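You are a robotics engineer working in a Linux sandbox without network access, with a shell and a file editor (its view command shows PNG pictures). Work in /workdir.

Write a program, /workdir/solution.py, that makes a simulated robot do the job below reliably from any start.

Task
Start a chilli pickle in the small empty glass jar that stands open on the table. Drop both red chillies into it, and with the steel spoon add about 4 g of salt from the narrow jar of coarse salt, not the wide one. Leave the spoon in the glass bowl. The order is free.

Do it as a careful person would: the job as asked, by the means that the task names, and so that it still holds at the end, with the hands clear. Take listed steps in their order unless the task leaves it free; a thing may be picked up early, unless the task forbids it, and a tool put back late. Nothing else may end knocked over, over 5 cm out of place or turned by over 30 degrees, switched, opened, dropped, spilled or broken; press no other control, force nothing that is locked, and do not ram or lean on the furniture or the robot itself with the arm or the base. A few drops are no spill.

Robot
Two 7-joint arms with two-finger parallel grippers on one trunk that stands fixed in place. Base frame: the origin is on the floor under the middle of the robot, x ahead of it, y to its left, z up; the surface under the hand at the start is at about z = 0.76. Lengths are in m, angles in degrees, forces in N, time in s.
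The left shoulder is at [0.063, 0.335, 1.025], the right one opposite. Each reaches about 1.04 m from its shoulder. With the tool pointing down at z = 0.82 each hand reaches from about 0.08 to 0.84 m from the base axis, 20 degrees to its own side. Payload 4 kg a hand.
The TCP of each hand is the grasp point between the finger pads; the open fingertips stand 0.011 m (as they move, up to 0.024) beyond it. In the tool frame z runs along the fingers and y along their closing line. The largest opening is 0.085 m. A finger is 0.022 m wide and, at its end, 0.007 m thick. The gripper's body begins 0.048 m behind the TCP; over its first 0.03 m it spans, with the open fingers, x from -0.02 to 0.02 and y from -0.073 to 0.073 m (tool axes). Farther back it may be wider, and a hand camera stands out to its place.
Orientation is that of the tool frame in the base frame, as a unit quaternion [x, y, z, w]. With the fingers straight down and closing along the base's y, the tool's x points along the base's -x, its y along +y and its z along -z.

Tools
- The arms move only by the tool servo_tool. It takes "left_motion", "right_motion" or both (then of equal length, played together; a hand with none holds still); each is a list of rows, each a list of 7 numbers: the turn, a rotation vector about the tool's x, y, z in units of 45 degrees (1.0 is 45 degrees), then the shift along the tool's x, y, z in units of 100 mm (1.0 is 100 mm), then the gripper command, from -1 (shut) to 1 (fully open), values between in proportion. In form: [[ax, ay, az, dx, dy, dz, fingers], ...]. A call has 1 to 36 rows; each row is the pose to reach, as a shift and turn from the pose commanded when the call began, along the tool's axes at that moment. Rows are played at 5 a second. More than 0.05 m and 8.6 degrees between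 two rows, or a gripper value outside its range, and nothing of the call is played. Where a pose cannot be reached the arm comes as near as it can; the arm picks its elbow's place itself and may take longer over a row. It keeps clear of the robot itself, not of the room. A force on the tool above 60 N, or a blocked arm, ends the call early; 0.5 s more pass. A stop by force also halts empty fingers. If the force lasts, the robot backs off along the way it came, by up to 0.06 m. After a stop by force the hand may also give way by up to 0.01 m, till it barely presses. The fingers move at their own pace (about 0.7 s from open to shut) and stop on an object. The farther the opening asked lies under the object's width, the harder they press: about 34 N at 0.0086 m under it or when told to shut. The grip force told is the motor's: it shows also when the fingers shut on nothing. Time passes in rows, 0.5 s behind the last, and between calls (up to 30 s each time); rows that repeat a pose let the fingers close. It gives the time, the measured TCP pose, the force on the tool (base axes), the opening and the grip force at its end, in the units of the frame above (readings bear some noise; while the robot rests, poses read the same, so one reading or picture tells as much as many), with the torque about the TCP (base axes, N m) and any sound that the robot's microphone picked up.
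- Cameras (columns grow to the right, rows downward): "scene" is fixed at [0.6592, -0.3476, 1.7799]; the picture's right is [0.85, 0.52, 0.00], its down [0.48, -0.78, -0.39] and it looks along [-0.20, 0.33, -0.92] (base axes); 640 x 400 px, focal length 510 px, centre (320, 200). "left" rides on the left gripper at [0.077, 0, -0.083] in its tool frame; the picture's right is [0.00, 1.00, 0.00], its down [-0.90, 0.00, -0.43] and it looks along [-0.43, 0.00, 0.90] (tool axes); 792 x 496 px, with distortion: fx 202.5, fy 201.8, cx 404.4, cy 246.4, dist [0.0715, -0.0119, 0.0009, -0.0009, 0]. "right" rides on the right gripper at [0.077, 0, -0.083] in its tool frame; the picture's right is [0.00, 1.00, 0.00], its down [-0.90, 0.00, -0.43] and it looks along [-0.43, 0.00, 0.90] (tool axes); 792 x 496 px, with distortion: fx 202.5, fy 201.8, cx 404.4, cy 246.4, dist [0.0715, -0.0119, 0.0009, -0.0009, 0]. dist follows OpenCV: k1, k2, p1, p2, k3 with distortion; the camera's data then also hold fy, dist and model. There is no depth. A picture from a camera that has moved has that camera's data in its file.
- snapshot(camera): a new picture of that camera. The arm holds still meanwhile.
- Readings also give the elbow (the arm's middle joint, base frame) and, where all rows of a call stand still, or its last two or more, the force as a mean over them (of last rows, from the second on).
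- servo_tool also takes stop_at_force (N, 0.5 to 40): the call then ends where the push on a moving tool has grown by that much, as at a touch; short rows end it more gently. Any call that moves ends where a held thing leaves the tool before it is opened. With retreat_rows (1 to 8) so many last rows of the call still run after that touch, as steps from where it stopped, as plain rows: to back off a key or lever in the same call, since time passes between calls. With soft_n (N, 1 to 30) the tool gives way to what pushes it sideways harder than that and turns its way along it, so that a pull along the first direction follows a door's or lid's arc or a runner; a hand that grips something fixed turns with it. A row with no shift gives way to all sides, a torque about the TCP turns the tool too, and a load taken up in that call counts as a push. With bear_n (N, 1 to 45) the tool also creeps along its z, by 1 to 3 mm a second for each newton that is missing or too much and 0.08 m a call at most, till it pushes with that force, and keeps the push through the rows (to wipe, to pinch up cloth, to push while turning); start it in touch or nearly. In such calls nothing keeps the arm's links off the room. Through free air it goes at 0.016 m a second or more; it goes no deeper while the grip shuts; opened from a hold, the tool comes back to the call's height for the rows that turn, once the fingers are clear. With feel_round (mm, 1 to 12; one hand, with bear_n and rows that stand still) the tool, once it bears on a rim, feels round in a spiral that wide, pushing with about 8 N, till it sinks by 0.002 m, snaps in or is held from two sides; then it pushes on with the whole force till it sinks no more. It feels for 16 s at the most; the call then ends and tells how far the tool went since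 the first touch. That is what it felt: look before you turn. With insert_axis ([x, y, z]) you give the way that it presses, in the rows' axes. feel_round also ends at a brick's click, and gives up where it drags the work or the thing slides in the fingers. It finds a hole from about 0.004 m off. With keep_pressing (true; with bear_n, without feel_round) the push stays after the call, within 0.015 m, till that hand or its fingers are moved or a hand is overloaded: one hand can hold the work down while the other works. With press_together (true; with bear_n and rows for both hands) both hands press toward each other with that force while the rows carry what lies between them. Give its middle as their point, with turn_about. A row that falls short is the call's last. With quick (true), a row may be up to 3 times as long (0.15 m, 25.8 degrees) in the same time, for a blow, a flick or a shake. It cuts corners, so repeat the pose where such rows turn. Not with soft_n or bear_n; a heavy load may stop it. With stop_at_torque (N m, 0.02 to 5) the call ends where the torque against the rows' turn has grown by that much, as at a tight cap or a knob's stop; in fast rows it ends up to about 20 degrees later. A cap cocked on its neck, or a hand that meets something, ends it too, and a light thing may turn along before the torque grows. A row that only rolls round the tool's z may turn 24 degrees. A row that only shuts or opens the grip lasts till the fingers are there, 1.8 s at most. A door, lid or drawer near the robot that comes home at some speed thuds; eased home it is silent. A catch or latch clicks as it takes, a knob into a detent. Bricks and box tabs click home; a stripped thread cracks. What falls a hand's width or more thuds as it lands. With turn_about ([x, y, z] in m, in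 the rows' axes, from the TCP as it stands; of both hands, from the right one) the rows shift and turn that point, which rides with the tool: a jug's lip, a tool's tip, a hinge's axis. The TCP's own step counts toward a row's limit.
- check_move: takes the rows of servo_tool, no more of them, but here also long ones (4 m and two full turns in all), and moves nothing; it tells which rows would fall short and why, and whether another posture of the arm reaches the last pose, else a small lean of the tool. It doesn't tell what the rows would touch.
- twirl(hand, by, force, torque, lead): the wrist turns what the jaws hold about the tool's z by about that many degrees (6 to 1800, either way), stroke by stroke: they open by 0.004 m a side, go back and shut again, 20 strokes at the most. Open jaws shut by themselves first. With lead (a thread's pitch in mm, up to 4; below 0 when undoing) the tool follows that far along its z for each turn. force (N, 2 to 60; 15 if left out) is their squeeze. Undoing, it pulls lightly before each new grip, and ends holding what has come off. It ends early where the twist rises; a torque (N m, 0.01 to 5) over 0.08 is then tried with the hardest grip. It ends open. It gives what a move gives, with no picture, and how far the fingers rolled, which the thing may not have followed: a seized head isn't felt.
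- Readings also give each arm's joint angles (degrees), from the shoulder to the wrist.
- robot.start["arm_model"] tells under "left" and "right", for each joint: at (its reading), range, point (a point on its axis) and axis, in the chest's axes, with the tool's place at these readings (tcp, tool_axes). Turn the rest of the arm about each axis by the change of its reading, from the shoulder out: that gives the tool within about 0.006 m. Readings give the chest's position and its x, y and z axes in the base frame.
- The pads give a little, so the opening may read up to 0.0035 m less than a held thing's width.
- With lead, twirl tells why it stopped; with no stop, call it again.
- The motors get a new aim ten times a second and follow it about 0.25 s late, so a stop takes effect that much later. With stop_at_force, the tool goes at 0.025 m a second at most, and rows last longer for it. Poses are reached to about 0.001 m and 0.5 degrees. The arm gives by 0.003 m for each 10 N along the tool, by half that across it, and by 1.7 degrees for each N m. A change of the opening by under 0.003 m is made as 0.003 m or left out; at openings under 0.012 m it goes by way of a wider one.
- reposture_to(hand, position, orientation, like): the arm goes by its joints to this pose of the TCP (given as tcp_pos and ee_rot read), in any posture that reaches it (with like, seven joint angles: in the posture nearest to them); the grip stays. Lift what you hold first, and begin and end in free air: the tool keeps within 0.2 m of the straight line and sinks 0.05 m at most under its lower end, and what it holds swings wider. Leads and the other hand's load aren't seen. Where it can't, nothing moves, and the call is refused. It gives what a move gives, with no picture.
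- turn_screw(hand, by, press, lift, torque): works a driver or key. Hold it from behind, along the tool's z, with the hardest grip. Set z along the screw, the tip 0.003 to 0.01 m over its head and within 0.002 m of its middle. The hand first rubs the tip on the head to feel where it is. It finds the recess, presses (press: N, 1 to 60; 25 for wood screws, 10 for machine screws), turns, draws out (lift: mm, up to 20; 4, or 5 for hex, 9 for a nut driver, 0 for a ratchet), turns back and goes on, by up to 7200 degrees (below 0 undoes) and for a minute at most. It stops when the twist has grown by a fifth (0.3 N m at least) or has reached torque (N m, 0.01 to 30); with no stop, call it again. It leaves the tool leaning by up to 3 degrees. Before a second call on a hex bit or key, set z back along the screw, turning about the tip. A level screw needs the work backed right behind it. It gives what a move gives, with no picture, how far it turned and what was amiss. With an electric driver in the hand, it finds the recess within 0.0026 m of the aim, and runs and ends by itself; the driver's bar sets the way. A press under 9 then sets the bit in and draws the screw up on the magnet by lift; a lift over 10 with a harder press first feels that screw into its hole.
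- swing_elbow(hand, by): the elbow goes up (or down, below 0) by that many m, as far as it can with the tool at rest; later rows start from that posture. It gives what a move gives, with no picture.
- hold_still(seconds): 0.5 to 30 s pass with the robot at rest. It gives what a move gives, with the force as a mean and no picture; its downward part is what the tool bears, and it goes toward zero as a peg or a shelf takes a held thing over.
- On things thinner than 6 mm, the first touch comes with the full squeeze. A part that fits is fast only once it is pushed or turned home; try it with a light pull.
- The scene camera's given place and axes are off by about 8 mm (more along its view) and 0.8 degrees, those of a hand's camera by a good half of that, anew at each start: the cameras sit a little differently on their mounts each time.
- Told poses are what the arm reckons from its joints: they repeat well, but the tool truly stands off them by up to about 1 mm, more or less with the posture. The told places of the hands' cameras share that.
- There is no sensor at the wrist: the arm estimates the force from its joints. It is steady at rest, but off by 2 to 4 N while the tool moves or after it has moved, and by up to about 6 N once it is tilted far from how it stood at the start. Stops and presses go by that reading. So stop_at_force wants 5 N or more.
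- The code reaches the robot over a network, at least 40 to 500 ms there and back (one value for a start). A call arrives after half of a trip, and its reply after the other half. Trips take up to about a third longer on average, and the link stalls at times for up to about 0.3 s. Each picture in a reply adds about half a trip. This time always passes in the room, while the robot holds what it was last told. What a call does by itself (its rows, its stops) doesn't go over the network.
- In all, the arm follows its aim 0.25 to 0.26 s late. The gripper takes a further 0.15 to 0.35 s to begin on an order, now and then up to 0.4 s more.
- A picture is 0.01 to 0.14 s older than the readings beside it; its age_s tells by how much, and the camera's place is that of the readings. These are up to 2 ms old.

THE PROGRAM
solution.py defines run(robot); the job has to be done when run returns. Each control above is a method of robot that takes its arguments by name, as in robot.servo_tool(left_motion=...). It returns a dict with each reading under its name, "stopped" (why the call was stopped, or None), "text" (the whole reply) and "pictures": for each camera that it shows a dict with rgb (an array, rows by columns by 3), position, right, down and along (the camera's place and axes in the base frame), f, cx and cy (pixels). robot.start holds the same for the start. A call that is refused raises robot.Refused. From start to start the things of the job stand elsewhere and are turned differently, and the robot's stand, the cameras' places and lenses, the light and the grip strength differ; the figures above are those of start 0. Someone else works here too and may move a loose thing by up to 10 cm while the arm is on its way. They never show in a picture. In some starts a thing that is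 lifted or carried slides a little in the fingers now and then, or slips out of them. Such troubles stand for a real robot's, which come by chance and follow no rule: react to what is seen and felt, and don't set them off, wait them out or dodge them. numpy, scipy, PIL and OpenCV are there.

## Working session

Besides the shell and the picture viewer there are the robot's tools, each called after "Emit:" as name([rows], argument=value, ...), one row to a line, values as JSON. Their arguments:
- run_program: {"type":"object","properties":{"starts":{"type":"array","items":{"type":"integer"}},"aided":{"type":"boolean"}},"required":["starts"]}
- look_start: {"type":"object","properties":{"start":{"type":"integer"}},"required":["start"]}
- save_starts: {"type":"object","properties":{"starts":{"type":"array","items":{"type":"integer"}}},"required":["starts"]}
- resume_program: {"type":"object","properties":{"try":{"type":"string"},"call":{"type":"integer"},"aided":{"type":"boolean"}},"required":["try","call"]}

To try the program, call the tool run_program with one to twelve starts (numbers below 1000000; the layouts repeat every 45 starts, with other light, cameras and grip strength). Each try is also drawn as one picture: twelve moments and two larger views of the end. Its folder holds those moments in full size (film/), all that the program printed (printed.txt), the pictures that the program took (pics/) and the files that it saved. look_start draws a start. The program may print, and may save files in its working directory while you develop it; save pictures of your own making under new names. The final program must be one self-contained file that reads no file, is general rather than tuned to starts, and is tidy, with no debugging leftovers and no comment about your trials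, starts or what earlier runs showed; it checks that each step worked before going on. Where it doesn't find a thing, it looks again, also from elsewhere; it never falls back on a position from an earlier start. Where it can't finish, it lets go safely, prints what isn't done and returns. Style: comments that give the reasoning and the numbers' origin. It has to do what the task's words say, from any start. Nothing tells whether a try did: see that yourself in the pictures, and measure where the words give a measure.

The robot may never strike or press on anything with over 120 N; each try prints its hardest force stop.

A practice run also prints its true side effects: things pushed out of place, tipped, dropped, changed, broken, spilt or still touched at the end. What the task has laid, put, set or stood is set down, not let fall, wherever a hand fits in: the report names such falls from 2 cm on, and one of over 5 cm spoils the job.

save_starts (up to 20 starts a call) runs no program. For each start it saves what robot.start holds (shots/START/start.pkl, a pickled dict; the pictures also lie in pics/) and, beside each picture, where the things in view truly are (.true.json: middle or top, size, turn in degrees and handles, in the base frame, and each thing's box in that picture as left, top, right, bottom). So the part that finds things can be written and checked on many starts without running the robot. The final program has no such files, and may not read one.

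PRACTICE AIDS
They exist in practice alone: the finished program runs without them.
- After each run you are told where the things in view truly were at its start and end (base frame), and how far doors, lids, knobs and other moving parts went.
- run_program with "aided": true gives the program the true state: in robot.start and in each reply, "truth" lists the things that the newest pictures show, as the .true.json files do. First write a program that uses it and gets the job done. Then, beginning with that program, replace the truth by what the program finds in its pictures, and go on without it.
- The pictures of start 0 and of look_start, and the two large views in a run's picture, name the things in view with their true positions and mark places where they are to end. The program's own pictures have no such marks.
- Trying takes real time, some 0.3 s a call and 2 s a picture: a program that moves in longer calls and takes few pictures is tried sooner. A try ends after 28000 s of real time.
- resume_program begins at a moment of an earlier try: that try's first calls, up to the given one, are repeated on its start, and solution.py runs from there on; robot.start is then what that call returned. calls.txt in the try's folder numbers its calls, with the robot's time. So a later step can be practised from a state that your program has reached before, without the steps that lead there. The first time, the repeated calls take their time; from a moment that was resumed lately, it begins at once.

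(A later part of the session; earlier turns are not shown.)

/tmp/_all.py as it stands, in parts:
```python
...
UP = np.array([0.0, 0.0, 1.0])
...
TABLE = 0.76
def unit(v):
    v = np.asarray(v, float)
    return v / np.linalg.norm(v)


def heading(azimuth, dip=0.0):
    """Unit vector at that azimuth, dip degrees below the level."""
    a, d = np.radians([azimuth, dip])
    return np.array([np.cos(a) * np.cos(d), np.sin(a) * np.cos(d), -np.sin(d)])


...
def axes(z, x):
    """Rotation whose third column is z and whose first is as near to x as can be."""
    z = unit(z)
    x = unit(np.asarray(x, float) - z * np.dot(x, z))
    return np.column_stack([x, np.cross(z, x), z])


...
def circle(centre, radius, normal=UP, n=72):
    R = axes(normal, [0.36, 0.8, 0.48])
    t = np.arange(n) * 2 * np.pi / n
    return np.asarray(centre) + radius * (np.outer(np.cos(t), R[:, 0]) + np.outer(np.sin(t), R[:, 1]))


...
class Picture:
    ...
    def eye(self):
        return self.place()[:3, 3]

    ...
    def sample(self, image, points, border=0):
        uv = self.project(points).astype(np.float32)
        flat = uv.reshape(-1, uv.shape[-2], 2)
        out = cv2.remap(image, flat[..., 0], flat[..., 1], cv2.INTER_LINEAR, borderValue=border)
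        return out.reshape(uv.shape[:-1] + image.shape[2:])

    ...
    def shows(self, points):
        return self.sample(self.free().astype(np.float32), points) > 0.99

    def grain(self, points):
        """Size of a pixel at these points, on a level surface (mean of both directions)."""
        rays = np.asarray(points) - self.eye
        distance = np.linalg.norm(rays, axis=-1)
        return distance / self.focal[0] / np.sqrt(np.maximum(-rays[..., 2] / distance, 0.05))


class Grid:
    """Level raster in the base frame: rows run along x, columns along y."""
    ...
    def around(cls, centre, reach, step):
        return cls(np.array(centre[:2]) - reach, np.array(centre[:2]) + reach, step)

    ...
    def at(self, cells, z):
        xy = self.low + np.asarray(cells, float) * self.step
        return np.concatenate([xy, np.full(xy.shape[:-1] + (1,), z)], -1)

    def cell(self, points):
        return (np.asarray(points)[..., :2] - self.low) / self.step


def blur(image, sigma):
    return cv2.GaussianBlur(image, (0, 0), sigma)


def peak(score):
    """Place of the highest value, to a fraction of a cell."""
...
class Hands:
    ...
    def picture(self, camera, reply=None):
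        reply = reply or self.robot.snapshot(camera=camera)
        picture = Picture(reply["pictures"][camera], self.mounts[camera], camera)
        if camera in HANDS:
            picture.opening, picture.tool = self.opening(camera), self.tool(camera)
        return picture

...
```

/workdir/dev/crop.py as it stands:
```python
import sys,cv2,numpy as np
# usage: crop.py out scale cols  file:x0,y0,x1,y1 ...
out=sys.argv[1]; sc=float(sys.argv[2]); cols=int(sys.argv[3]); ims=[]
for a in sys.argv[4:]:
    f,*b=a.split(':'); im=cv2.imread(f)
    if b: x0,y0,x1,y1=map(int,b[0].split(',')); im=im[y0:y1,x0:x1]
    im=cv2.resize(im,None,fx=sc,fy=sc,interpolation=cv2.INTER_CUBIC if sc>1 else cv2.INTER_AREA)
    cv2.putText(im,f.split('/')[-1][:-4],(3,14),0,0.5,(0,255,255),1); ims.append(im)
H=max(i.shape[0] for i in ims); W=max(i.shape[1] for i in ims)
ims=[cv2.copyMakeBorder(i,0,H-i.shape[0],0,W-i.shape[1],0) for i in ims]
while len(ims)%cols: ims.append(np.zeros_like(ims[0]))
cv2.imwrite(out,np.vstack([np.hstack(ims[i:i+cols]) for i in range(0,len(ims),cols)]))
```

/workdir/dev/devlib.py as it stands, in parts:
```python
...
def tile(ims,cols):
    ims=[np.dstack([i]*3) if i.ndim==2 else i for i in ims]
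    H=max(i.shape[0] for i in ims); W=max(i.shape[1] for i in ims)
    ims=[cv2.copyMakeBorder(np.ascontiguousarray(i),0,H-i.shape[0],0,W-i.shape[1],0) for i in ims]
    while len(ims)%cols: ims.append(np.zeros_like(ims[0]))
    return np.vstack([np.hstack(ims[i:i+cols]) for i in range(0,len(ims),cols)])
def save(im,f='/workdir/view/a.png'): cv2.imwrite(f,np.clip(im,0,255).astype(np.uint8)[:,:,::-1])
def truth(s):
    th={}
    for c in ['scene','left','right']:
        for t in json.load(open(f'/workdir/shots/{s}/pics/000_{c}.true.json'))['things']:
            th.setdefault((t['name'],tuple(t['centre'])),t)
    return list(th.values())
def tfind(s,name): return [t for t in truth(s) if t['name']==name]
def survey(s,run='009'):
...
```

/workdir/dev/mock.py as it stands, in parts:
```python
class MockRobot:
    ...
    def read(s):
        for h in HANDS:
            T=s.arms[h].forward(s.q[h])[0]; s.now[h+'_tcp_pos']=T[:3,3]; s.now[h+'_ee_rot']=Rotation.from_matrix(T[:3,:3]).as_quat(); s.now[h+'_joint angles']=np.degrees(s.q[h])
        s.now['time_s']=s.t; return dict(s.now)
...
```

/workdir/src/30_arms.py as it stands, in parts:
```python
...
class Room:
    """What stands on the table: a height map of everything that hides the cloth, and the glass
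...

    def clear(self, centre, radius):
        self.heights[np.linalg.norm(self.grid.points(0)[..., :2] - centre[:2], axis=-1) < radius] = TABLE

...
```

View /workdir/view/a.png

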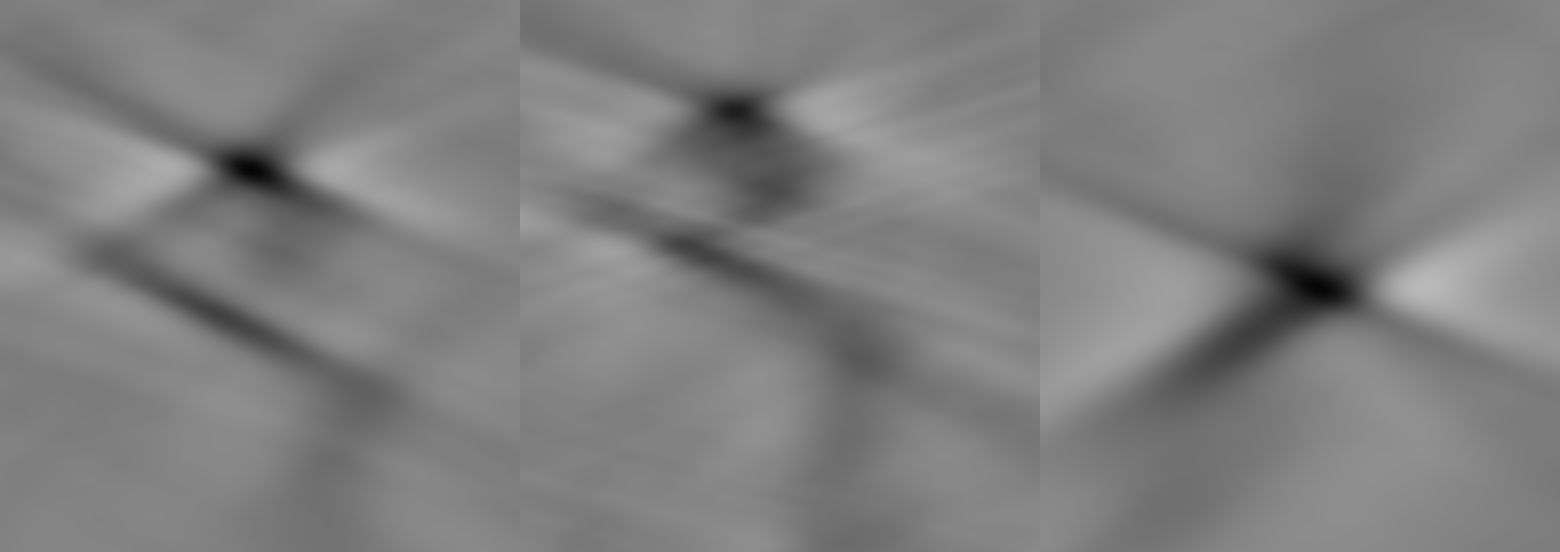

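```bash
cd /workdir && cat > src/40_seeing.py <<'E'


# ---------------------------------------------------------------- finding the things

# Radius and height of the dark line that each vessel's rim draws, and the radius of its body.
RIMS = {"empty jar": (0.0344, 0.878, 0.040), "salt jar": (0.0305, 0.8835, 0.0375), "glass bowl": (0.0638, 0.8114, 0.065)}
BED = 0.797                 # height of the salt's surface in the standing jar
WORKTOP = ((0.18, -0.70), (1.25, 0.70))


def shade(picture):
    """Log brightness in the mix of colours in which the cloth's red and white nearly cancel,
    so that what darkens the cloth stands out."""
    return np.log(picture.rgb.astype(np.float32) + 8) @ np.float32([3.0, -1.4, -0.6])


def slid(image, rows, columns):
    """Each cell gets the value that lies so many cells on."""
    return cv2.warpAffine(image, np.float32([[1, 0, columns], [0, 1, rows]]), image.shape[::-1],
                          flags=cv2.INTER_LINEAR | cv2.WARP_INVERSE_MAP)


def ring_votes(picture, grid, radius, z):
    """For a ring round each cell: the share of it that shows as a thin dark line (0 to 1), and
    the weight of that finding, which grows with sharpness and with how much of the ring is in view."""
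    points = grid.points(z)
    pixel = picture.grain(points)
    weight = (picture.shows(points) * np.minimum(1, 0.0017 / pixel) ** 2).astype(np.float32)
    flat = blur(picture.sample(blur(shade(picture), 0.5), points), 0.0011 / grid.step)
    scale = (0.002 / grid.step) ** 2
    xx, yy, xy = (cv2.Sobel(flat, cv2.CV_32F, a, b, scale=scale / 4) for a, b in ((0, 2), (2, 0), (1, 1)))
    votes, total = np.zeros((2,) + grid.shape, np.float32)
    for c, s, _ in circle((0, 0, 0), 1, n=48).astype(np.float32):
        across = c * c * xx + 2 * c * s * xy + s * s * yy
        along = xx + yy - across
        dark = np.clip((across - np.abs(along)) / 0.08, -0.5, 1)       # clipped, so a strong edge counts no more
        votes += slid(dark * weight, c * radius / grid.step, s * radius / grid.step)
        total += slid(weight, c * radius / grid.step, s * radius / grid.step)
    return votes / 48, total / 48


def ring_score(pictures, grid, name):
    """Mean over the pictures; a ring at another height shows in one of them at the most."""
    votes, total = np.sum([ring_votes(p, grid, *RIMS[name][:2]) for p in pictures], 0)
    return votes / (total + 0.25)
E
cat > /tmp/t.py <<'E'
exec(open('/workdir/dev/devlib.py').read())
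ims=[]
g=Grid(*WORKTOP,0.002)
for s in (1,3,4,5,6,18):
    pics=survey(s)
    for name in RIMS:
        t0=time.time(); sc=ring_score(pics,g,name); c=np.array(tfind(s,name)[0]['centre']); out=[]
        if s in (1,18): ims.append(sc[::-1,::-1]*500+50)
        sc=sc.copy()
        for k in range(3):
            pl,v=peak(sc); xy=g.at(pl,0)[:2]; out.append(f'{v:.2f} {np.round((xy-c[:2])*1000,1)}'); cv2.circle(sc,(int(pl[1]),int(pl[0])),15,0,-1)
        print(s,name,out,round(time.time()-t0,1))
save(tile(ims,3))
E
python3 /tmp/t.py
```

```text
1 empty jar ['0.56 [-0.  -0.2]', '0.16 [ 340.7 -151.3]', '0.15 [-171.3 -660.8]'] 1.0
1 salt jar ['0.51 [-0.2 -0.2]', '0.22 [-304.5 -751. ]', '0.16 [-343.1 -739. ]'] 0.9
1 glass bowl ['0.47 [ 0.4 -0.5]', '0.10 [ 134.2 -535.8]', '0.08 [208.2 338.6]'] 0.9
3 empty jar ['0.57 [-2.3 -1.4]', '0.18 [ 352.5 -130.6]', '0.17 [194.8 187.2]'] 1.0
3 salt jar ['0.65 [-2.  -1.5]', '0.13 [-268.1  326.5]', '0.12 [-298.3 -588.5]'] 1.0
3 glass bowl ['0.43 [-1.2 -1.4]', '0.11 [ 156.4 -544.4]', '0.11 [ 119.8 -540.4]'] 1.0
4 empty jar ['0.48 [-0.5 -0.5]', '0.14 [ 100.7 -344.7]', '0.14 [-230.4 -467.6]'] 0.9
4 salt jar ['0.26 [-0.8 -1.5]', '0.13 [-466. -328.]', '0.13 [-798.1  110.7]'] 0.9
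4 glass bowl ['0.39 [ 0.4 -0.8]', '0.12 [-106.5  213.7]', '0.07 [ 126.8 -536.2]'] 0.9
5 empty jar ['0.42 [ 0.7 -0.4]', '0.12 [ -67.3 -294. ]', '0.10 [-273.5  404.2]'] 0.9
5 salt jar ['0.45 [-0.2 -0.4]', '0.18 [-218.1   98.8]', '0.15 [-634.4  182.6]'] 1.0
5 glass bowl ['0.34 [ 0.7 -0.9]', '0.11 [216.6 328. ]', '0.07 [-490.3   14.1]'] 0.9
6 empty jar ['0.57 [ 1.6 -0.1]', '0.17 [173.4 153.5]', '0.15 [-265.6 -138.4]'] 0.9
6 salt jar ['0.56 [1.4 0.7]', '0.18 [-463.9 -632. ]', '0.15 [-431.2 -297.8]'] 0.9
6 glass bowl ['0.43 [ 1.6 -0.7]', '0.11 [-106.3  231.2]', '0.10 [ 145.5 -529.8]'] 0.9
18 empty jar ['0.42 [ 0.1 -0.8]', '0.26 [-402.5  249.6]', '0.19 [ 240.8 -267.5]'] 0.9
18 salt jar ['0.31 [-0.1  0.4]', '0.19 [-414.5 -106.2]', '0.19 [ 226.2 -623.3]'] 0.9
18 glass bowl ['0.52 [-0.3 -0.7]', '0.18 [-34.4 378.8]', '0.13 [ 486. -273.]'] 0.9
```

```bash
cd /workdir && ls runs/006_start2/pics runs/007_start2/pics | grep -v json | tr '\n' ' '; sed -n '/^def run/,$p' runs/006_start2/solution.py; cat runs/006_start2/printed.txt | cut -c1-250 | head -60
```

```text
runs/006_start2/pics: 000_left.png 000_right.png 000_scene.png 011_left.png 019_right.png 023_right.png 027_left.png 029_left.png 033_left.png 035_left.png 040_left.png 041_right.png  runs/007_start2/pics: 034_left.png 036_left.png 039_left.png 042_left.png 044_left.png 047_left.png 050_left.png 052_left.png 055_left.png 056_right.png def run(robot):
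    b=Bot(robot)
    T={t['name']:t for t in robot.start['truth']}
    sp=np.array(T['spoon']['centre']); yaw=T['spoon']['yaw']; bowl=np.array(T['glass bowl']['centre'])
    u=polar(yaw,-25); n=unit(UP-u*(u@UP))
    lean=polar(yaw,70)
    R=frame(lean,u); g=sp+u*0.055+n*0.004-lean*0.014
    jump2(b,'left',g-lean*0.12,R)
    b.go('left',g-lean*0.03,R,grip=-0.2); b.go('left',g,R,step=0.01)
    b.fingers('left',0); st(b,'left')
    g2=g+UP*0.012; path=b.line(b.cmd['left'],(g2,R),step=0.006)
    for a in np.linspace(0,-150,26)[1:]:
        Q=rot(UP,a); path.append((bowl+Q@(g2-bowl),Q@R))
    path+=b.line(path[-1],(path[-1][0]-UP*0.011,path[-1][1]),step=0.004)
    b.play({'left':path}); st(b,'left')
    b.fingers('left',0.035); p,R=b.cmd['left']; b.go('left',p-R[:,2]*0.05+UP*0.05,R)
    T=tr(b,'left','spoon','glass bowl')
    sp=np.array(T['spoon']['centre']); yaw=T['spoon']['yaw']
    salt=np.array({t['name']:t for t in robot.start['truth']}['salt jar']['centre'])
    az=np.degrees(np.arctan2(salt[1]-0.335,salt[0]-0.063))
    zl=polar(az,18); Rl=frame(zl,UP)
    b.go('left',[0.6,0.3,1.05],R,grip=1)
    jump2(b,'left',salt-zl*0.2+UP*0.16,Rl)
    u=polar(yaw,-T['spoon']['tilt']); n=unit(UP-u*(u@UP))
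    end=sp+u*0.084+n*0.0065
    z=-polar(yaw,-T['spoon']['tilt']-3.5); R=frame(z,UP)
    jump2(b,'right',end-z*0.1+UP*0.08,R)
    b.go('right',end-z*0.05,R,grip=-0.2); b.snap('right'); b.go('right',end,R,step=0.012)
    b.fingers('right',0); st(b,'right'); tr(b,'right','spoon')
    b.go('right',end+UP*0.1,R,step=0.02)
    b.go('right',[0.55,-0.13,1.05],frame(polar(90,30),UP)); st(b,'right')
    T=tr(b,'left','salt jar'); salt=np.array(T['salt jar']['centre'])
    g=np.array([salt[0],salt[1],0.845])
    b.go('left',g-polar(az,0)*0.075+UP*0.02,Rl); T=tr(b,'left','salt jar'); salt=np.array(T['salt jar']['centre'])
    g=np.array([salt[0],salt[1],0.845])
    b.go('left',g,Rl,step=0.012); st(b,'left'); b.fingers('left',0); st(b,'left'); tr(b,'left','salt jar')
    b.go('left',g+UP*0.13,Rl,step=0.02); st(b,'left'); tr(b,'left','salt jar')
    R=frame(polar(-45,50),UP); b.go('left',[0.6,0.18,0.98],R,step=0.025,turn=5); st(b,'left')
    R=frame(polar(-90,18+55),polar(-90,0)); b.go('left',[0.55,0.15,0.96],R,step=0.025,turn=5); st(b,'left'); tr(b,'left','salt jar'); tr(b,'right','spoon')
jump left [0.685 0.111 0.953] [ 24.  41.  -1.  67.  15.  57. -45.] 0.0001
   got 10.3 [25.4, 41.3, 1.0, 66.7, 13.7, 56.9, -43.9] [ 0.0002  0.0003 -0.0001] None
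 15.9 left [0.7248, 0.1198, 0.8398] [22.7, 52.4, 0.5, 66.1, 15.6, 46.2, -44.9] 0.0129 28.9 [-0.9, 0.1, 1.0]
 22.9 left [0.5682, 0.0542, 0.8413] [-1.8, 64.7, -54.7, 62.0, 29.5, 75.9, 95.6] 0.0129 29.1 [1.2, -0.9, 2.5]
spoon {'name': 'spoon', 'centre': [0.602, 0.084, 0.8], 'size': [0.168, 0.037, 0.014], 'yaw': -136.0, 'tilt': 24, 'foot_top_z': [0.758, 0.841]}
glass bowl {'name': 'glass bowl', 'centre': [0.638, 0.108, 0.787], 'size': [0.129, 0.127, 0.053], 'yaw': -90.0, 'tilt': 0, 'foot_top_z': [0.76, 0.813]}
jump left [0.741 0.168 1.043] [ 31.  32.  25. 112.  15. -36. -23.] 0.0001
   got 39.6 [29.9, 31.6, 24.0, 112.4, 14.0, -35.9, -21.5] [0.0001 0.0005 0.0006] None
jump right [ 0.485 -0.029  0.966] [ 30.  23.   6. 141.  25. -48. -10.] 0.0003
   got 48.4 [30.5, 23.2, 6.5, 140.9, 25.0, -48.7, -10.2] [ 0.0002 -0.0002  0.    ] None
 55.3 right [0.5487, 0.032, 0.84] [34.6, 49.6, 6.0, 127.3, 16.2, -60.5, -5.9] 0.0125 28.8 [-1.1, 2.0, -1.3]
spoon {'name': 'spoon', 'centre': [0.602, 0.084, 0.8], 'size': [0.168, 0.037, 0.014], 'yaw': -136.0, 'tilt': 24, 'foot_top_z': [0.758, 0.841]}
 60.8 right [0.55, -0.1305, 1.0495] [-3.6, 33.3, 7.0, 89.7, 117.0, -83.1, -56.0] 0.0125 29.0 [-2.0, 0.2, -1.1]
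salt jar {'name': 'salt jar', 'centre': [0.926, 0.122, 0.821], 'size': [0.076, 0.076, 0.123], 'yaw': 40.0, 'tilt': 0, 'foot_top_z': [0.76, 0.883]}
salt jar {'name': 'salt jar', 'centre': [0.926, 0.122, 0.821], 'size': [0.076, 0.076, 0.123], 'yaw': 40.0, 'tilt': 0, 'foot_top_z': [0.76, 0.883]}
 66.5 left [0.9259, 0.1221, 0.845] [23.1, 69.5, 20.1, 71.4, 7.8, -32.3, -25.2] 0.0851 0.1 [-1.9, 1.6, -2.3]
 68.6 left [0.9258, 0.1226, 0.8462] [23.0, 69.4, 20.1, 71.5, 7.8, -32.3, -25.2] 0.0739 29.1 [-1.9, 2.4, -0.4]
salt jar {'name': 'salt jar', 'centre': [0.926, 0.121, 0.821], 'size': [0.076, 0.076, 0.123], 'yaw': 39.0, 'tilt': 0, 'foot_top_z': [0.76, 0.883]}
 71.4 left [0.9263, 0.1226, 0.9748] [21.6, 56.1, 17.1, 72.4, 17.9, -21.0, -29.9] 0.0739 28.6 [-1.9, 2.1, -6.7]
salt jar {'name': 'salt jar', 'centre': [0.926, 0.121, 0.945], 'size': [0.076, 0.076, 0.123], 'yaw': 38.0, 'tilt': 2, 'foot_top_z': [0.882, 1.009]}
 76.0 left [0.6004, 0.18, 0.9805] [-44.8, 47.8, -79.4, 106.2, 57.5, 31.6, -10.4] 0.0739 28.3 [0.8, 0.3, -5.4]
 79.1 left [0.5496, 0.1505, 0.9598] [-26.7, 59.4, -87.0, 82.8, 49.4, 77.2, 35.6] 0.0739 28.5 [0.7, 0.2, -3.5]
salt jar {'name': 'salt jar', 'centre': [0.55, 0.172, 0.932], 'size': [0.076, 0.076, 0.123], 'yaw': -36.0, 'tilt': 24, 'foot_top_z': [0.854, 1.01]}
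spoon {'name': 'spoon', 'centre': [0.55, -0.058, 1.006], 'size': [0.168, 0.037, 0.014], 'yaw': -90.0, 'tilt': 28, 'foot_top_z': [0.96, 1.052]}
```

```bash
cd /workdir && ls runs/004_start0/pics runs/005_start2/pics | grep -v json | tr '\n' ' '; python3 dev/crop.py view/a.png 1 2 runs/006_start2/pics/{011_left,019_right,023_right,040_left,041_right,027_left}.png
```

```text
runs/004_start0/pics: 000_left.png 000_right.png 000_scene.png 003_left.png 005_left.png 007_left.png 009_left.png 014_right.png 016_right.png 018_right.png  runs/005_start2/pics: 000_left.png 000_right.png 000_scene.png 003_left.png 005_left.png 007_left.png 010_left.png 014_left.png 017_right.png 019_right.png 022_right.png 024_right.png 027_right.png 029_right.png 030_scene.png 
```

View /workdir/view/a.png

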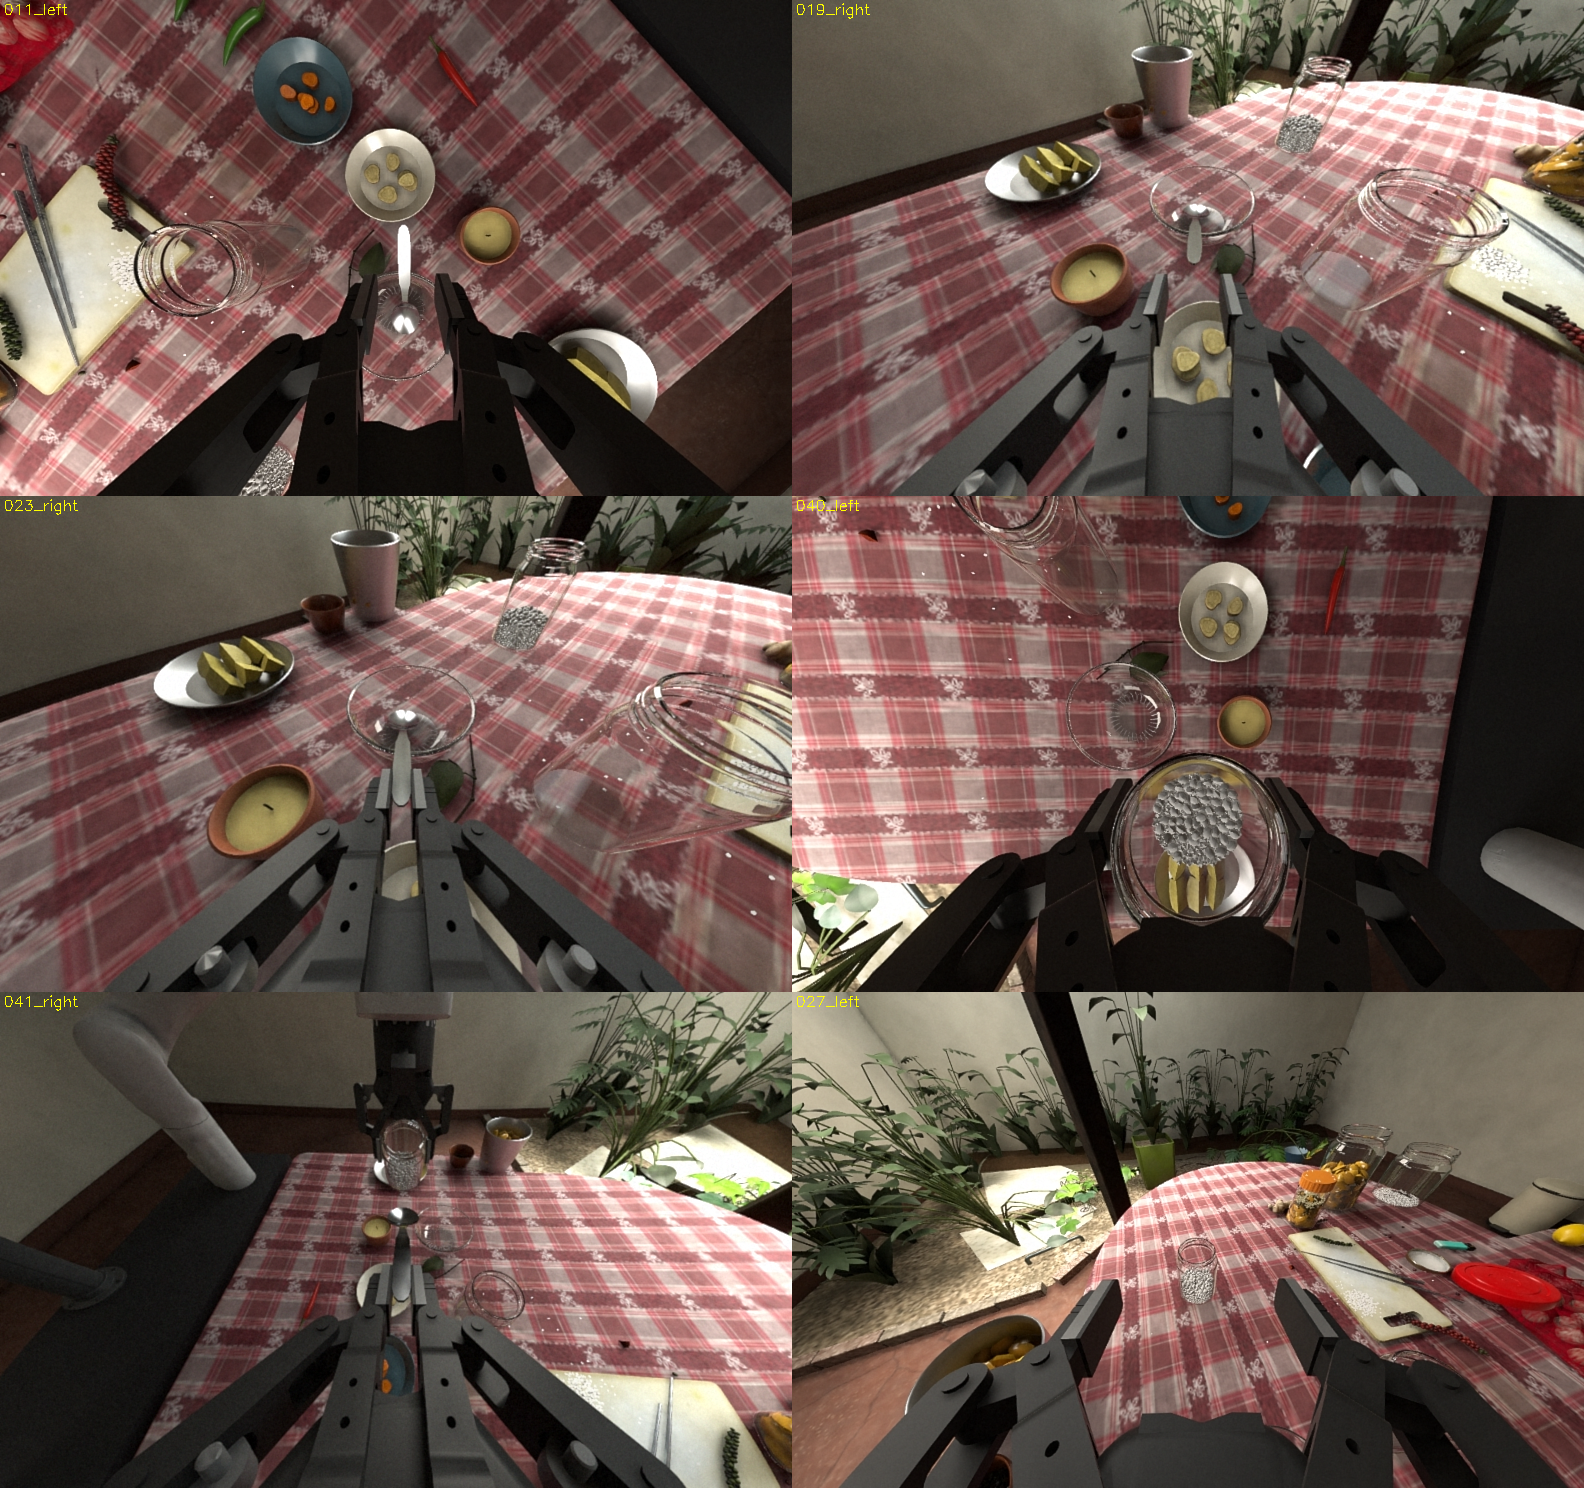

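```bash
cd /workdir && cat > /tmp/t.py <<'E'
exec(open('/workdir/dev/devlib.py').read())
ims=[]
S=np.arange(-0.02,0.19,0.00025); W=np.arange(-0.03,0.0301,0.00025)
def red(p): L=np.log(p.rgb.astype(np.float32)+8); return L[...,0]-L[...,1]
for h in (0.003,0,-0.003,-0.006):
    acc=0;n=0;g=0
    for s in (1,3,4,5,6,18):
        t=tfind(s,'spoon')[0]; c=np.array(t['centre']); yaw=t['yaw']; u=heading(yaw,-24); nn=unit(UP-u*(u@UP)); E=c+u*0.084+nn*0.0065
        R=axes(-heading(yaw,-28.5),UP)
        P=E+R[:,0]*h+S[None,:,None]*R[:,2]+W[:,None,None]*R[:,1]
        for p in survey(s)[3:]:
            if p.shows(P[::20,::20]).mean()<0.99: continue
            acc=acc+p.sample(red(p),P); g=g+p.sample(p.rgb.astype(np.float32),P); n+=1
    print(n,t,E)
    for im in (np.dstack([acc/n*500]*3),g/n*1.5):
        im=im.copy(); im[::40,::4]=(0,255,0); im[::4,::40]=(0,255,0); ims.append(im)
save(tile(ims,2))
E
python3 /tmp/t.py
```

```text
15 {'name': 'spoon', 'centre': [0.794, 0.172, 0.8], 'size': [0.168, 0.037, 0.014], 'yaw': 58.0, 'tilt': 25, 'foot_top_z': [0.757, 0.843], 'box': [355, 183, 404, 199]} [0.83326385 0.2348353  0.84010392]
16 {'name': 'spoon', 'centre': [0.794, 0.172, 0.8], 'size': [0.168, 0.037, 0.014], 'yaw': 58.0, 'tilt': 25, 'foot_top_z': [0.757, 0.843], 'box': [355, 183, 404, 199]} [0.83326385 0.2348353  0.84010392]
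16 {'name': 'spoon', 'centre': [0.794, 0.172, 0.8], 'size': [0.168, 0.037, 0.014], 'yaw': 58.0, 'tilt': 25, 'foot_top_z': [0.757, 0.843], 'box': [355, 183, 404, 199]} [0.83326385 0.2348353  0.84010392]
16 {'name': 'spoon', 'centre': [0.794, 0.172, 0.8], 'size': [0.168, 0.037, 0.014], 'yaw': 58.0, 'tilt': 25, 'foot_top_z': [0.757, 0.843], 'box': [355, 183, 404, 199]} [0.83326385 0.2348353  0.84010392]
```

View /workdir/view/a.png

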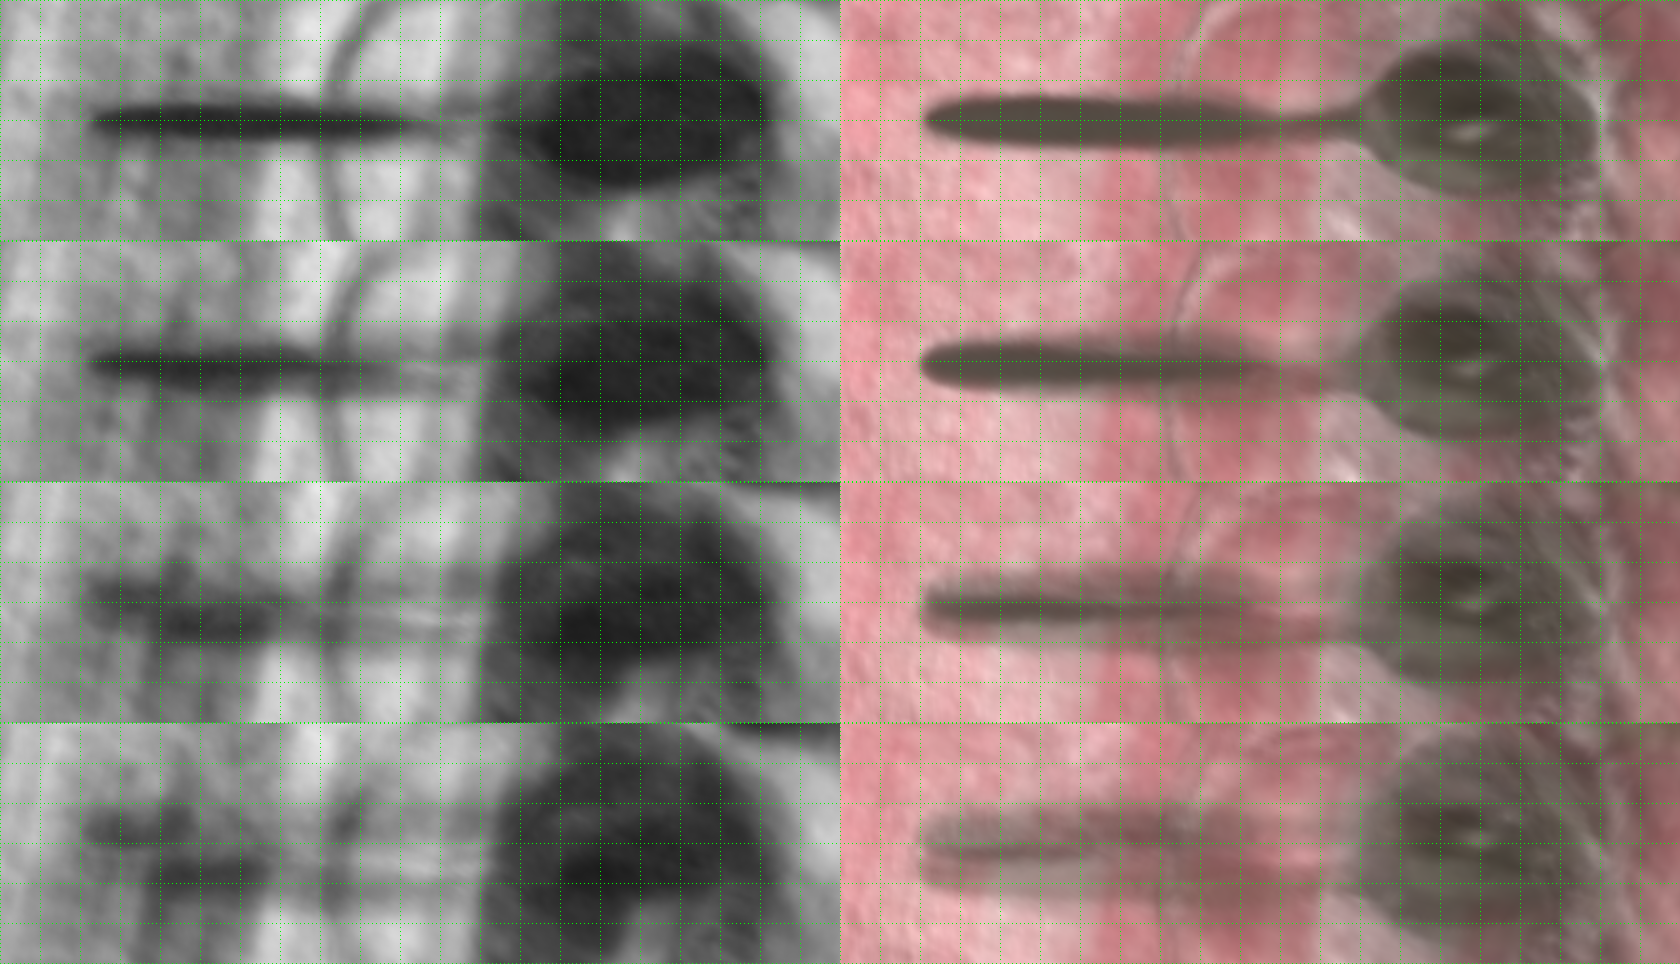

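```bash
cd /workdir && cat > /tmp/t.py <<'E'
exec(open('/workdir/dev/devlib.py').read())
S=np.arange(-0.005,0.176,0.001); W=np.arange(-0.03,0.0301,0.0005); Hs=np.arange(-0.008,0.0121,0.0005)
acc=0;n=0
for s in (1,3,4,5,6):
    t=tfind(s,'spoon')[0]; c=np.array(t['centre']); yaw=t['yaw']; u=heading(yaw,-24); nn=unit(UP-u*(u@UP)); E=c+u*0.084+nn*0.0065
    R=axes(-heading(yaw,-28.5),UP); b=np.array(tfind(s,'glass bowl')[0]['centre'])
    P=E+R[:,0]*Hs[:,None,None,None]+S[None,None,:,None]*R[:,2]+W[None,:,None,None]*R[:,1]
    for p in survey(s)[3:]:
        if p.shows(P[0,::10,::20]).mean()<0.99: continue
        acc=acc+p.sample(p.rgb[...,0].astype(np.float32),P); n+=1
print(E-b)
A=acc/n; G=np.abs(np.diff(A,axis=1))
for k in range(5,len(S)-3,5):
    g=G[:,:,k-2:k+3].mean(2); L=g[:,:60].max(1); Rr=g[:,60:].max(1); i=np.argmax(ndimage.gaussian_filter1d(L+Rr,1))
    a=W[g[i,:60].argmax()]+.00025; b=W[60+g[i,60:].argmax()]+.00025
    print(f's {S[k]*1000:.0f} h {Hs[i]*1000:.1f} half {(b-a)*500:.1f} mid {(a+b)*500:.1f}  {(L+Rr)[i]:.0f}')
E
python3 /tmp/t.py; python3 dev/crop.py view/a.png 2 2 runs/008_start2/pics/{046_left,050_left,055_left,058_left}.png:200,0,600,260
```

```text
[0.11719501 0.01866753 0.05310392]
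s 0 h 0.5 half 3.0 mid 0.8  11
s 5 h 1.0 half 4.3 mid 0.5  22
s 10 h 1.5 half 5.5 mid 0.3  25
s 15 h 1.5 half 6.3 mid 0.5  26
s 20 h 2.0 half 6.3 mid 0.0  27
s 25 h 2.0 half 6.5 mid 0.3  26
s 30 h 2.5 half 6.5 mid 0.3  27
s 35 h 3.0 half 6.5 mid 0.3  27
s 40 h 4.0 half 6.3 mid 0.0  25
s 45 h 4.0 half 6.0 mid 0.3  24
s 50 h 4.5 half 6.0 mid 0.3  23
s 55 h 5.0 half 6.0 mid -0.2  22
s 60 h 5.0 half 6.0 mid 0.3  19
s 65 h 5.5 half 5.8 mid 0.0  16
s 70 h 6.0 half 6.0 mid -0.2  17
s 75 h 6.0 half 5.5 mid -0.2  16
s 80 h 6.5 half 4.8 mid -0.5  16
s 85 h 7.0 half 4.3 mid -0.5  16
s 90 h 7.0 half 4.0 mid -0.7  16
s 95 h 6.5 half 3.8 mid -0.5  21
s 100 h 5.5 half 3.5 mid -0.2  23
s 105 h 5.5 half 4.0 mid -0.7  21
s 110 h 5.0 half 5.3 mid -1.0  15
s 115 h 2.5 half 9.8 mid 1.0  8
s 120 h 7.0 half 13.5 mid -3.2  12
s 125 h 6.0 half 15.3 mid -2.0  14
s 130 h 6.5 half 16.3 mid -2.0  13
s 135 h 6.5 half 11.0 mid -8.2  12
s 140 h -5.5 half 2.3 mid -1.0  11
s 145 h 12.0 half 22.0 mid -7.7  8
s 150 h 12.0 half 26.0 mid -3.2  6
s 155 h 12.0 half 24.0 mid -0.7  8
s 160 h 12.0 half 18.0 mid 2.8  10
s 165 h 12.0 half 16.3 mid 2.0  10
s 170 h 0.0 half 0.3 mid 0.0  8
```

```bash
cd /workdir && python3 - <<'E'
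s=open('src/30_arms.py').read()
s=s.replace('''    def clear(self, centre, radius):
''','''    def survey(self, pictures):
        """Where two pictures show the same piece of cloth, both lines of sight to it are free.
        The map holds the highest point that no such line passes through."""
        fine = Grid((0.1, -0.8), (1.3, 0.8), 0.0025)
        points = fine.points(TABLE)
        flats, usable = [], []
        for p in pictures:
            flat = blur(p.sample(np.log(p.rgb[..., 1].astype(np.float32) + 12), points), 1.3)
            flats.append(flat - blur(flat, 5))
            usable.append(p.shows(points) & (p.grain(points) < 0.006))
        cloth = np.zeros((len(pictures),) + fine.shape, np.float32)
        for a, b in itertools.combinations(range(len(pictures)), 2):
            alike = 2 * blur(flats[a] * flats[b], 3) / (blur(flats[a] ** 2 + flats[b] ** 2, 3) + 0.0004)
            same = cv2.morphologyEx(np.uint8((alike > 0.75) & usable[a] & usable[b]), cv2.MORPH_OPEN, np.ones((7, 7)))
            cloth[[a, b]] += same
        self.heights[:] = TABLE
        for z in np.arange(TABLE + 0.01, self.UNSEEN, 0.01):
            free = np.zeros(self.grid.shape, bool)
            for p, seen in zip(pictures, cloth):
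                cells = fine.cell(p.eye + (self.grid.points(z) - p.eye) * (p.eye[2] - TABLE) / (p.eye[2] - z))
                free |= cv2.remap(seen, np.float32(cells[..., 1]), np.float32(cells[..., 0]), cv2.INTER_NEAREST) > 0
            self.heights[cv2.morphologyEx(np.uint8(~free), cv2.MORPH_OPEN, np.ones((3, 3))) > 0] = z + 0.005

    def clear(self, centre, radius):
''')
open('src/30_arms.py','w').write(s)
E
cat > /tmp/t.py <<'E'
exec(open('/workdir/dev/devlib.py').read())
ims=[]
for s in (1,3,4,5,6,18):
    r=Room(); pics=survey(s); t=time.time(); r.survey(pics); print(time.time()-t)
    im=cv2.applyColorMap(np.uint8((r.heights-TABLE)/0.125*255),cv2.COLORMAP_TURBO)[:,:,::-1].copy()
    im=cv2.resize(im,None,fx=2,fy=2,interpolation=0)
    for t in truth(s):
        if t['size'][2]>0.02:
            i,j=r.grid.cell(t['centre'])*2; cv2.circle(im,(int(j),int(i)),int(t['size'][0]/2/0.0025),(255,255,255),1)
    ims.append(im[::-1,::-1])
save(tile(ims,3))
E
python3 /tmp/t.py
```

```text
0.37247800827026367
0.3281724452972412
0.3225119113922119
0.3421633243560791
0.3446922302246094
0.3437621593475342
```

View /workdir/view/a.png

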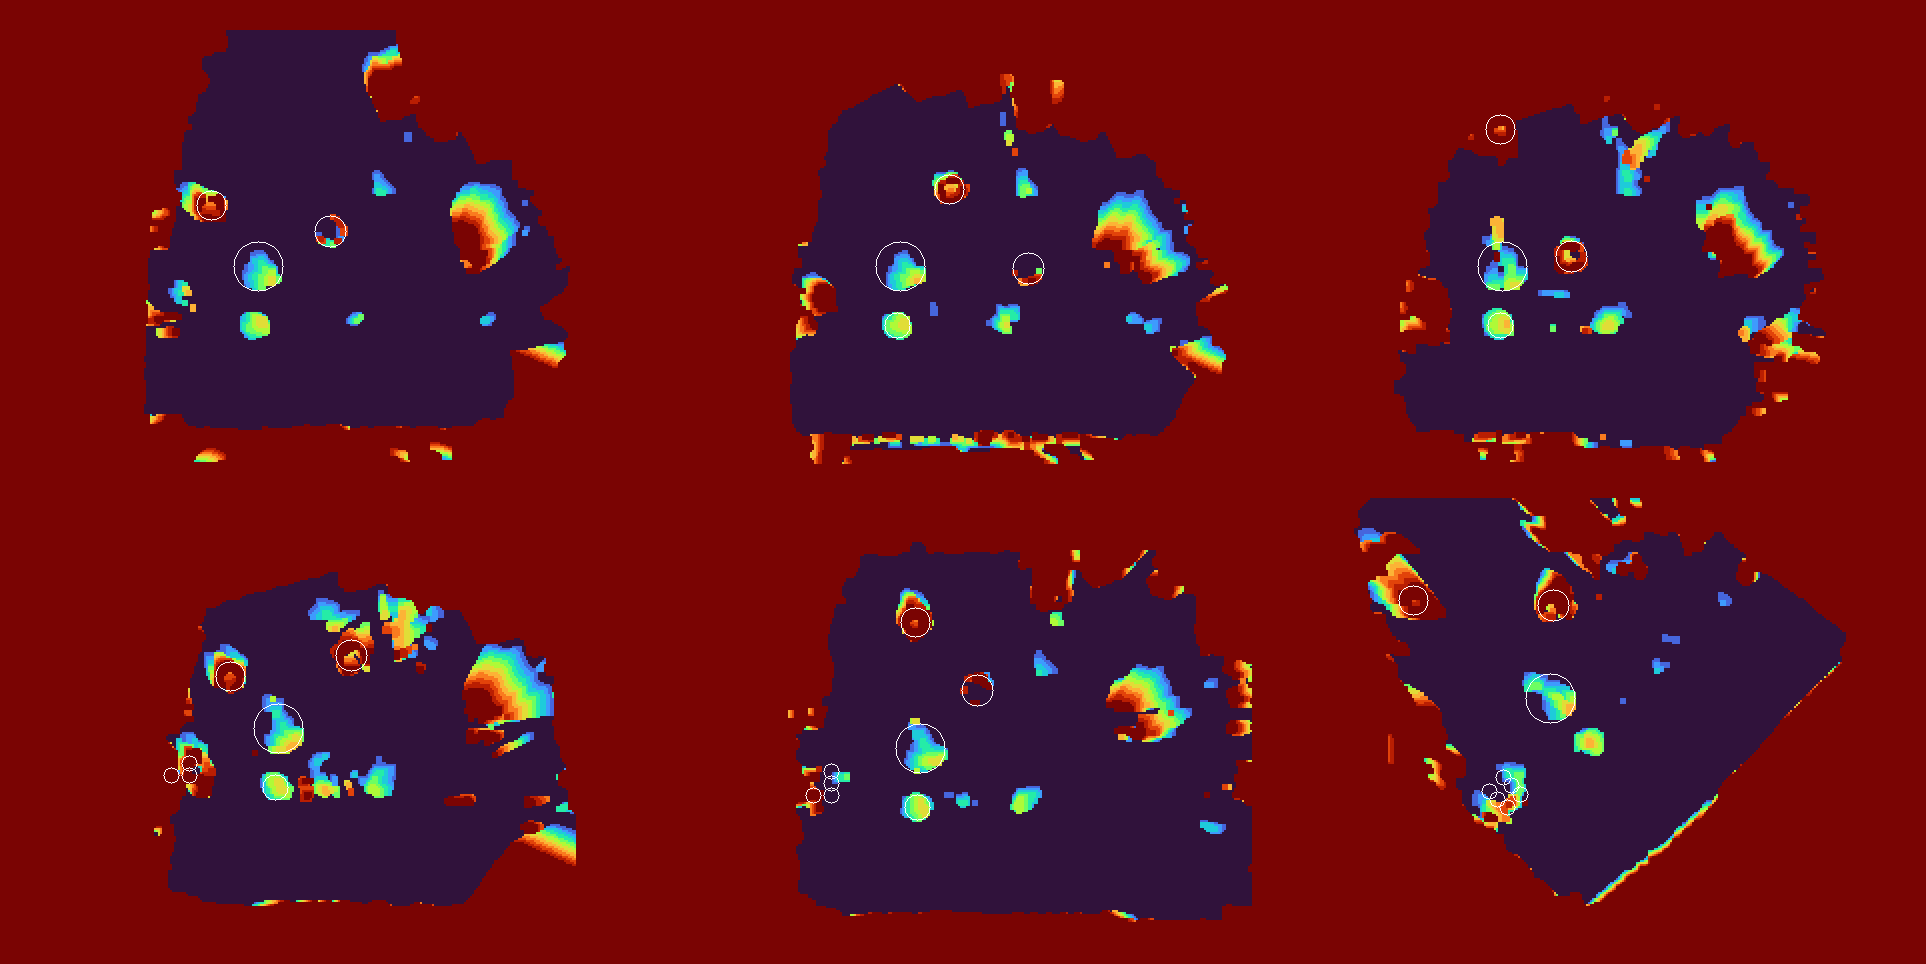

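```bash
cd /workdir && python3 - <<'E'
s=open('src/30_arms.py').read()
a=s.index("        self.heights[:] = TABLE\n"); b=s.index("    def clear(")
s=s[:a]+'''        levels = np.arange(TABLE + 0.01, self.UNSEEN, 0.01)
        solid = np.ones((len(levels),) + self.grid.shape, bool)
        for layer, z in zip(solid, levels):
            for p, seen in zip(pictures, cloth):
                cells = fine.cell(p.eye + (self.grid.points(z) - p.eye) * (p.eye[2] - TABLE) / (p.eye[2] - z))
                layer &= cv2.remap(seen, np.float32(cells[..., 1]), np.float32(cells[..., 0]), cv2.INTER_NEAREST) == 0
        parts = ndimage.label(ndimage.binary_opening(solid, np.ones((1, 3, 3))))[0]
        standing = np.isin(parts, parts[0][parts[0] > 0])       # what floats was only hidden
        self.heights = np.max(np.where(standing, levels[:, None, None] + 0.005, TABLE), 0)

'''+s[b:]
open('src/30_arms.py','w').write(s)
E
cat > /tmp/t.py <<'E'
exec(open('/workdir/dev/devlib.py').read())
ims=[]
for s in (1,3,4,5,6,18):
    pics=survey(s)
    T=[t for t in truth(s) if t['name']=='red pepper spike'][:1]+[t for t in truth(s) if t['name']=='chilli' and abs(t['size'][0]-0.094)+abs(t['size'][1]-0.094)<0.2][:2]
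    if s==1: print([t for t in truth(s) if t['name']=='chilli'])
    for t in T:
        g=Grid.around(t['centre'],0.06,0.0005); P=g.points(0.766)
        ok=[p for p in pics if p.shows(P[60:180:10,60:180:10]).all()]
        ok.sort(key=lambda p:p.grain(np.array(t['centre'])))
        for p in ok[:1]+[pics[[q.name for q in pics].index('scene')]]:
            ims.append(p.sample(p.rgb,P))
save(tile(ims,8))
E
python3 /tmp/t.py
```

```text
[{'name': 'chilli', 'centre': [0.246, -0.189, 0.763], 'size': [0.02, 0.094, 0.01], 'yaw': -167.0, 'tilt': 41, 'foot_top_z': [0.749, 0.778], 'box': [177, 243, 183, 281]}, {'name': 'chilli', 'centre': [0.318, -0.356, 0.764], 'size': [0.02, 0.094, 0.01], 'yaw': -32.0, 'tilt': 15, 'foot_top_z': [0.753, 0.774], 'box': [169, 326, 199, 357]}, {'name': 'chilli', 'centre': [0.509, -0.203, 0.764], 'size': [0.016, 0.094, 0.01], 'yaw': -90.0, 'tilt': 14, 'foot_top_z': [0.755, 0.774], 'box': [263, 292, 301, 303]}, {'name': 'chilli', 'centre': [0.509, -0.273, 0.763], 'size': [0.024, 0.094, 0.01], 'yaw': -95.0, 'tilt': 45, 'foot_top_z': [0.744, 0.782], 'box': [253, 324, 293, 330]}]
```

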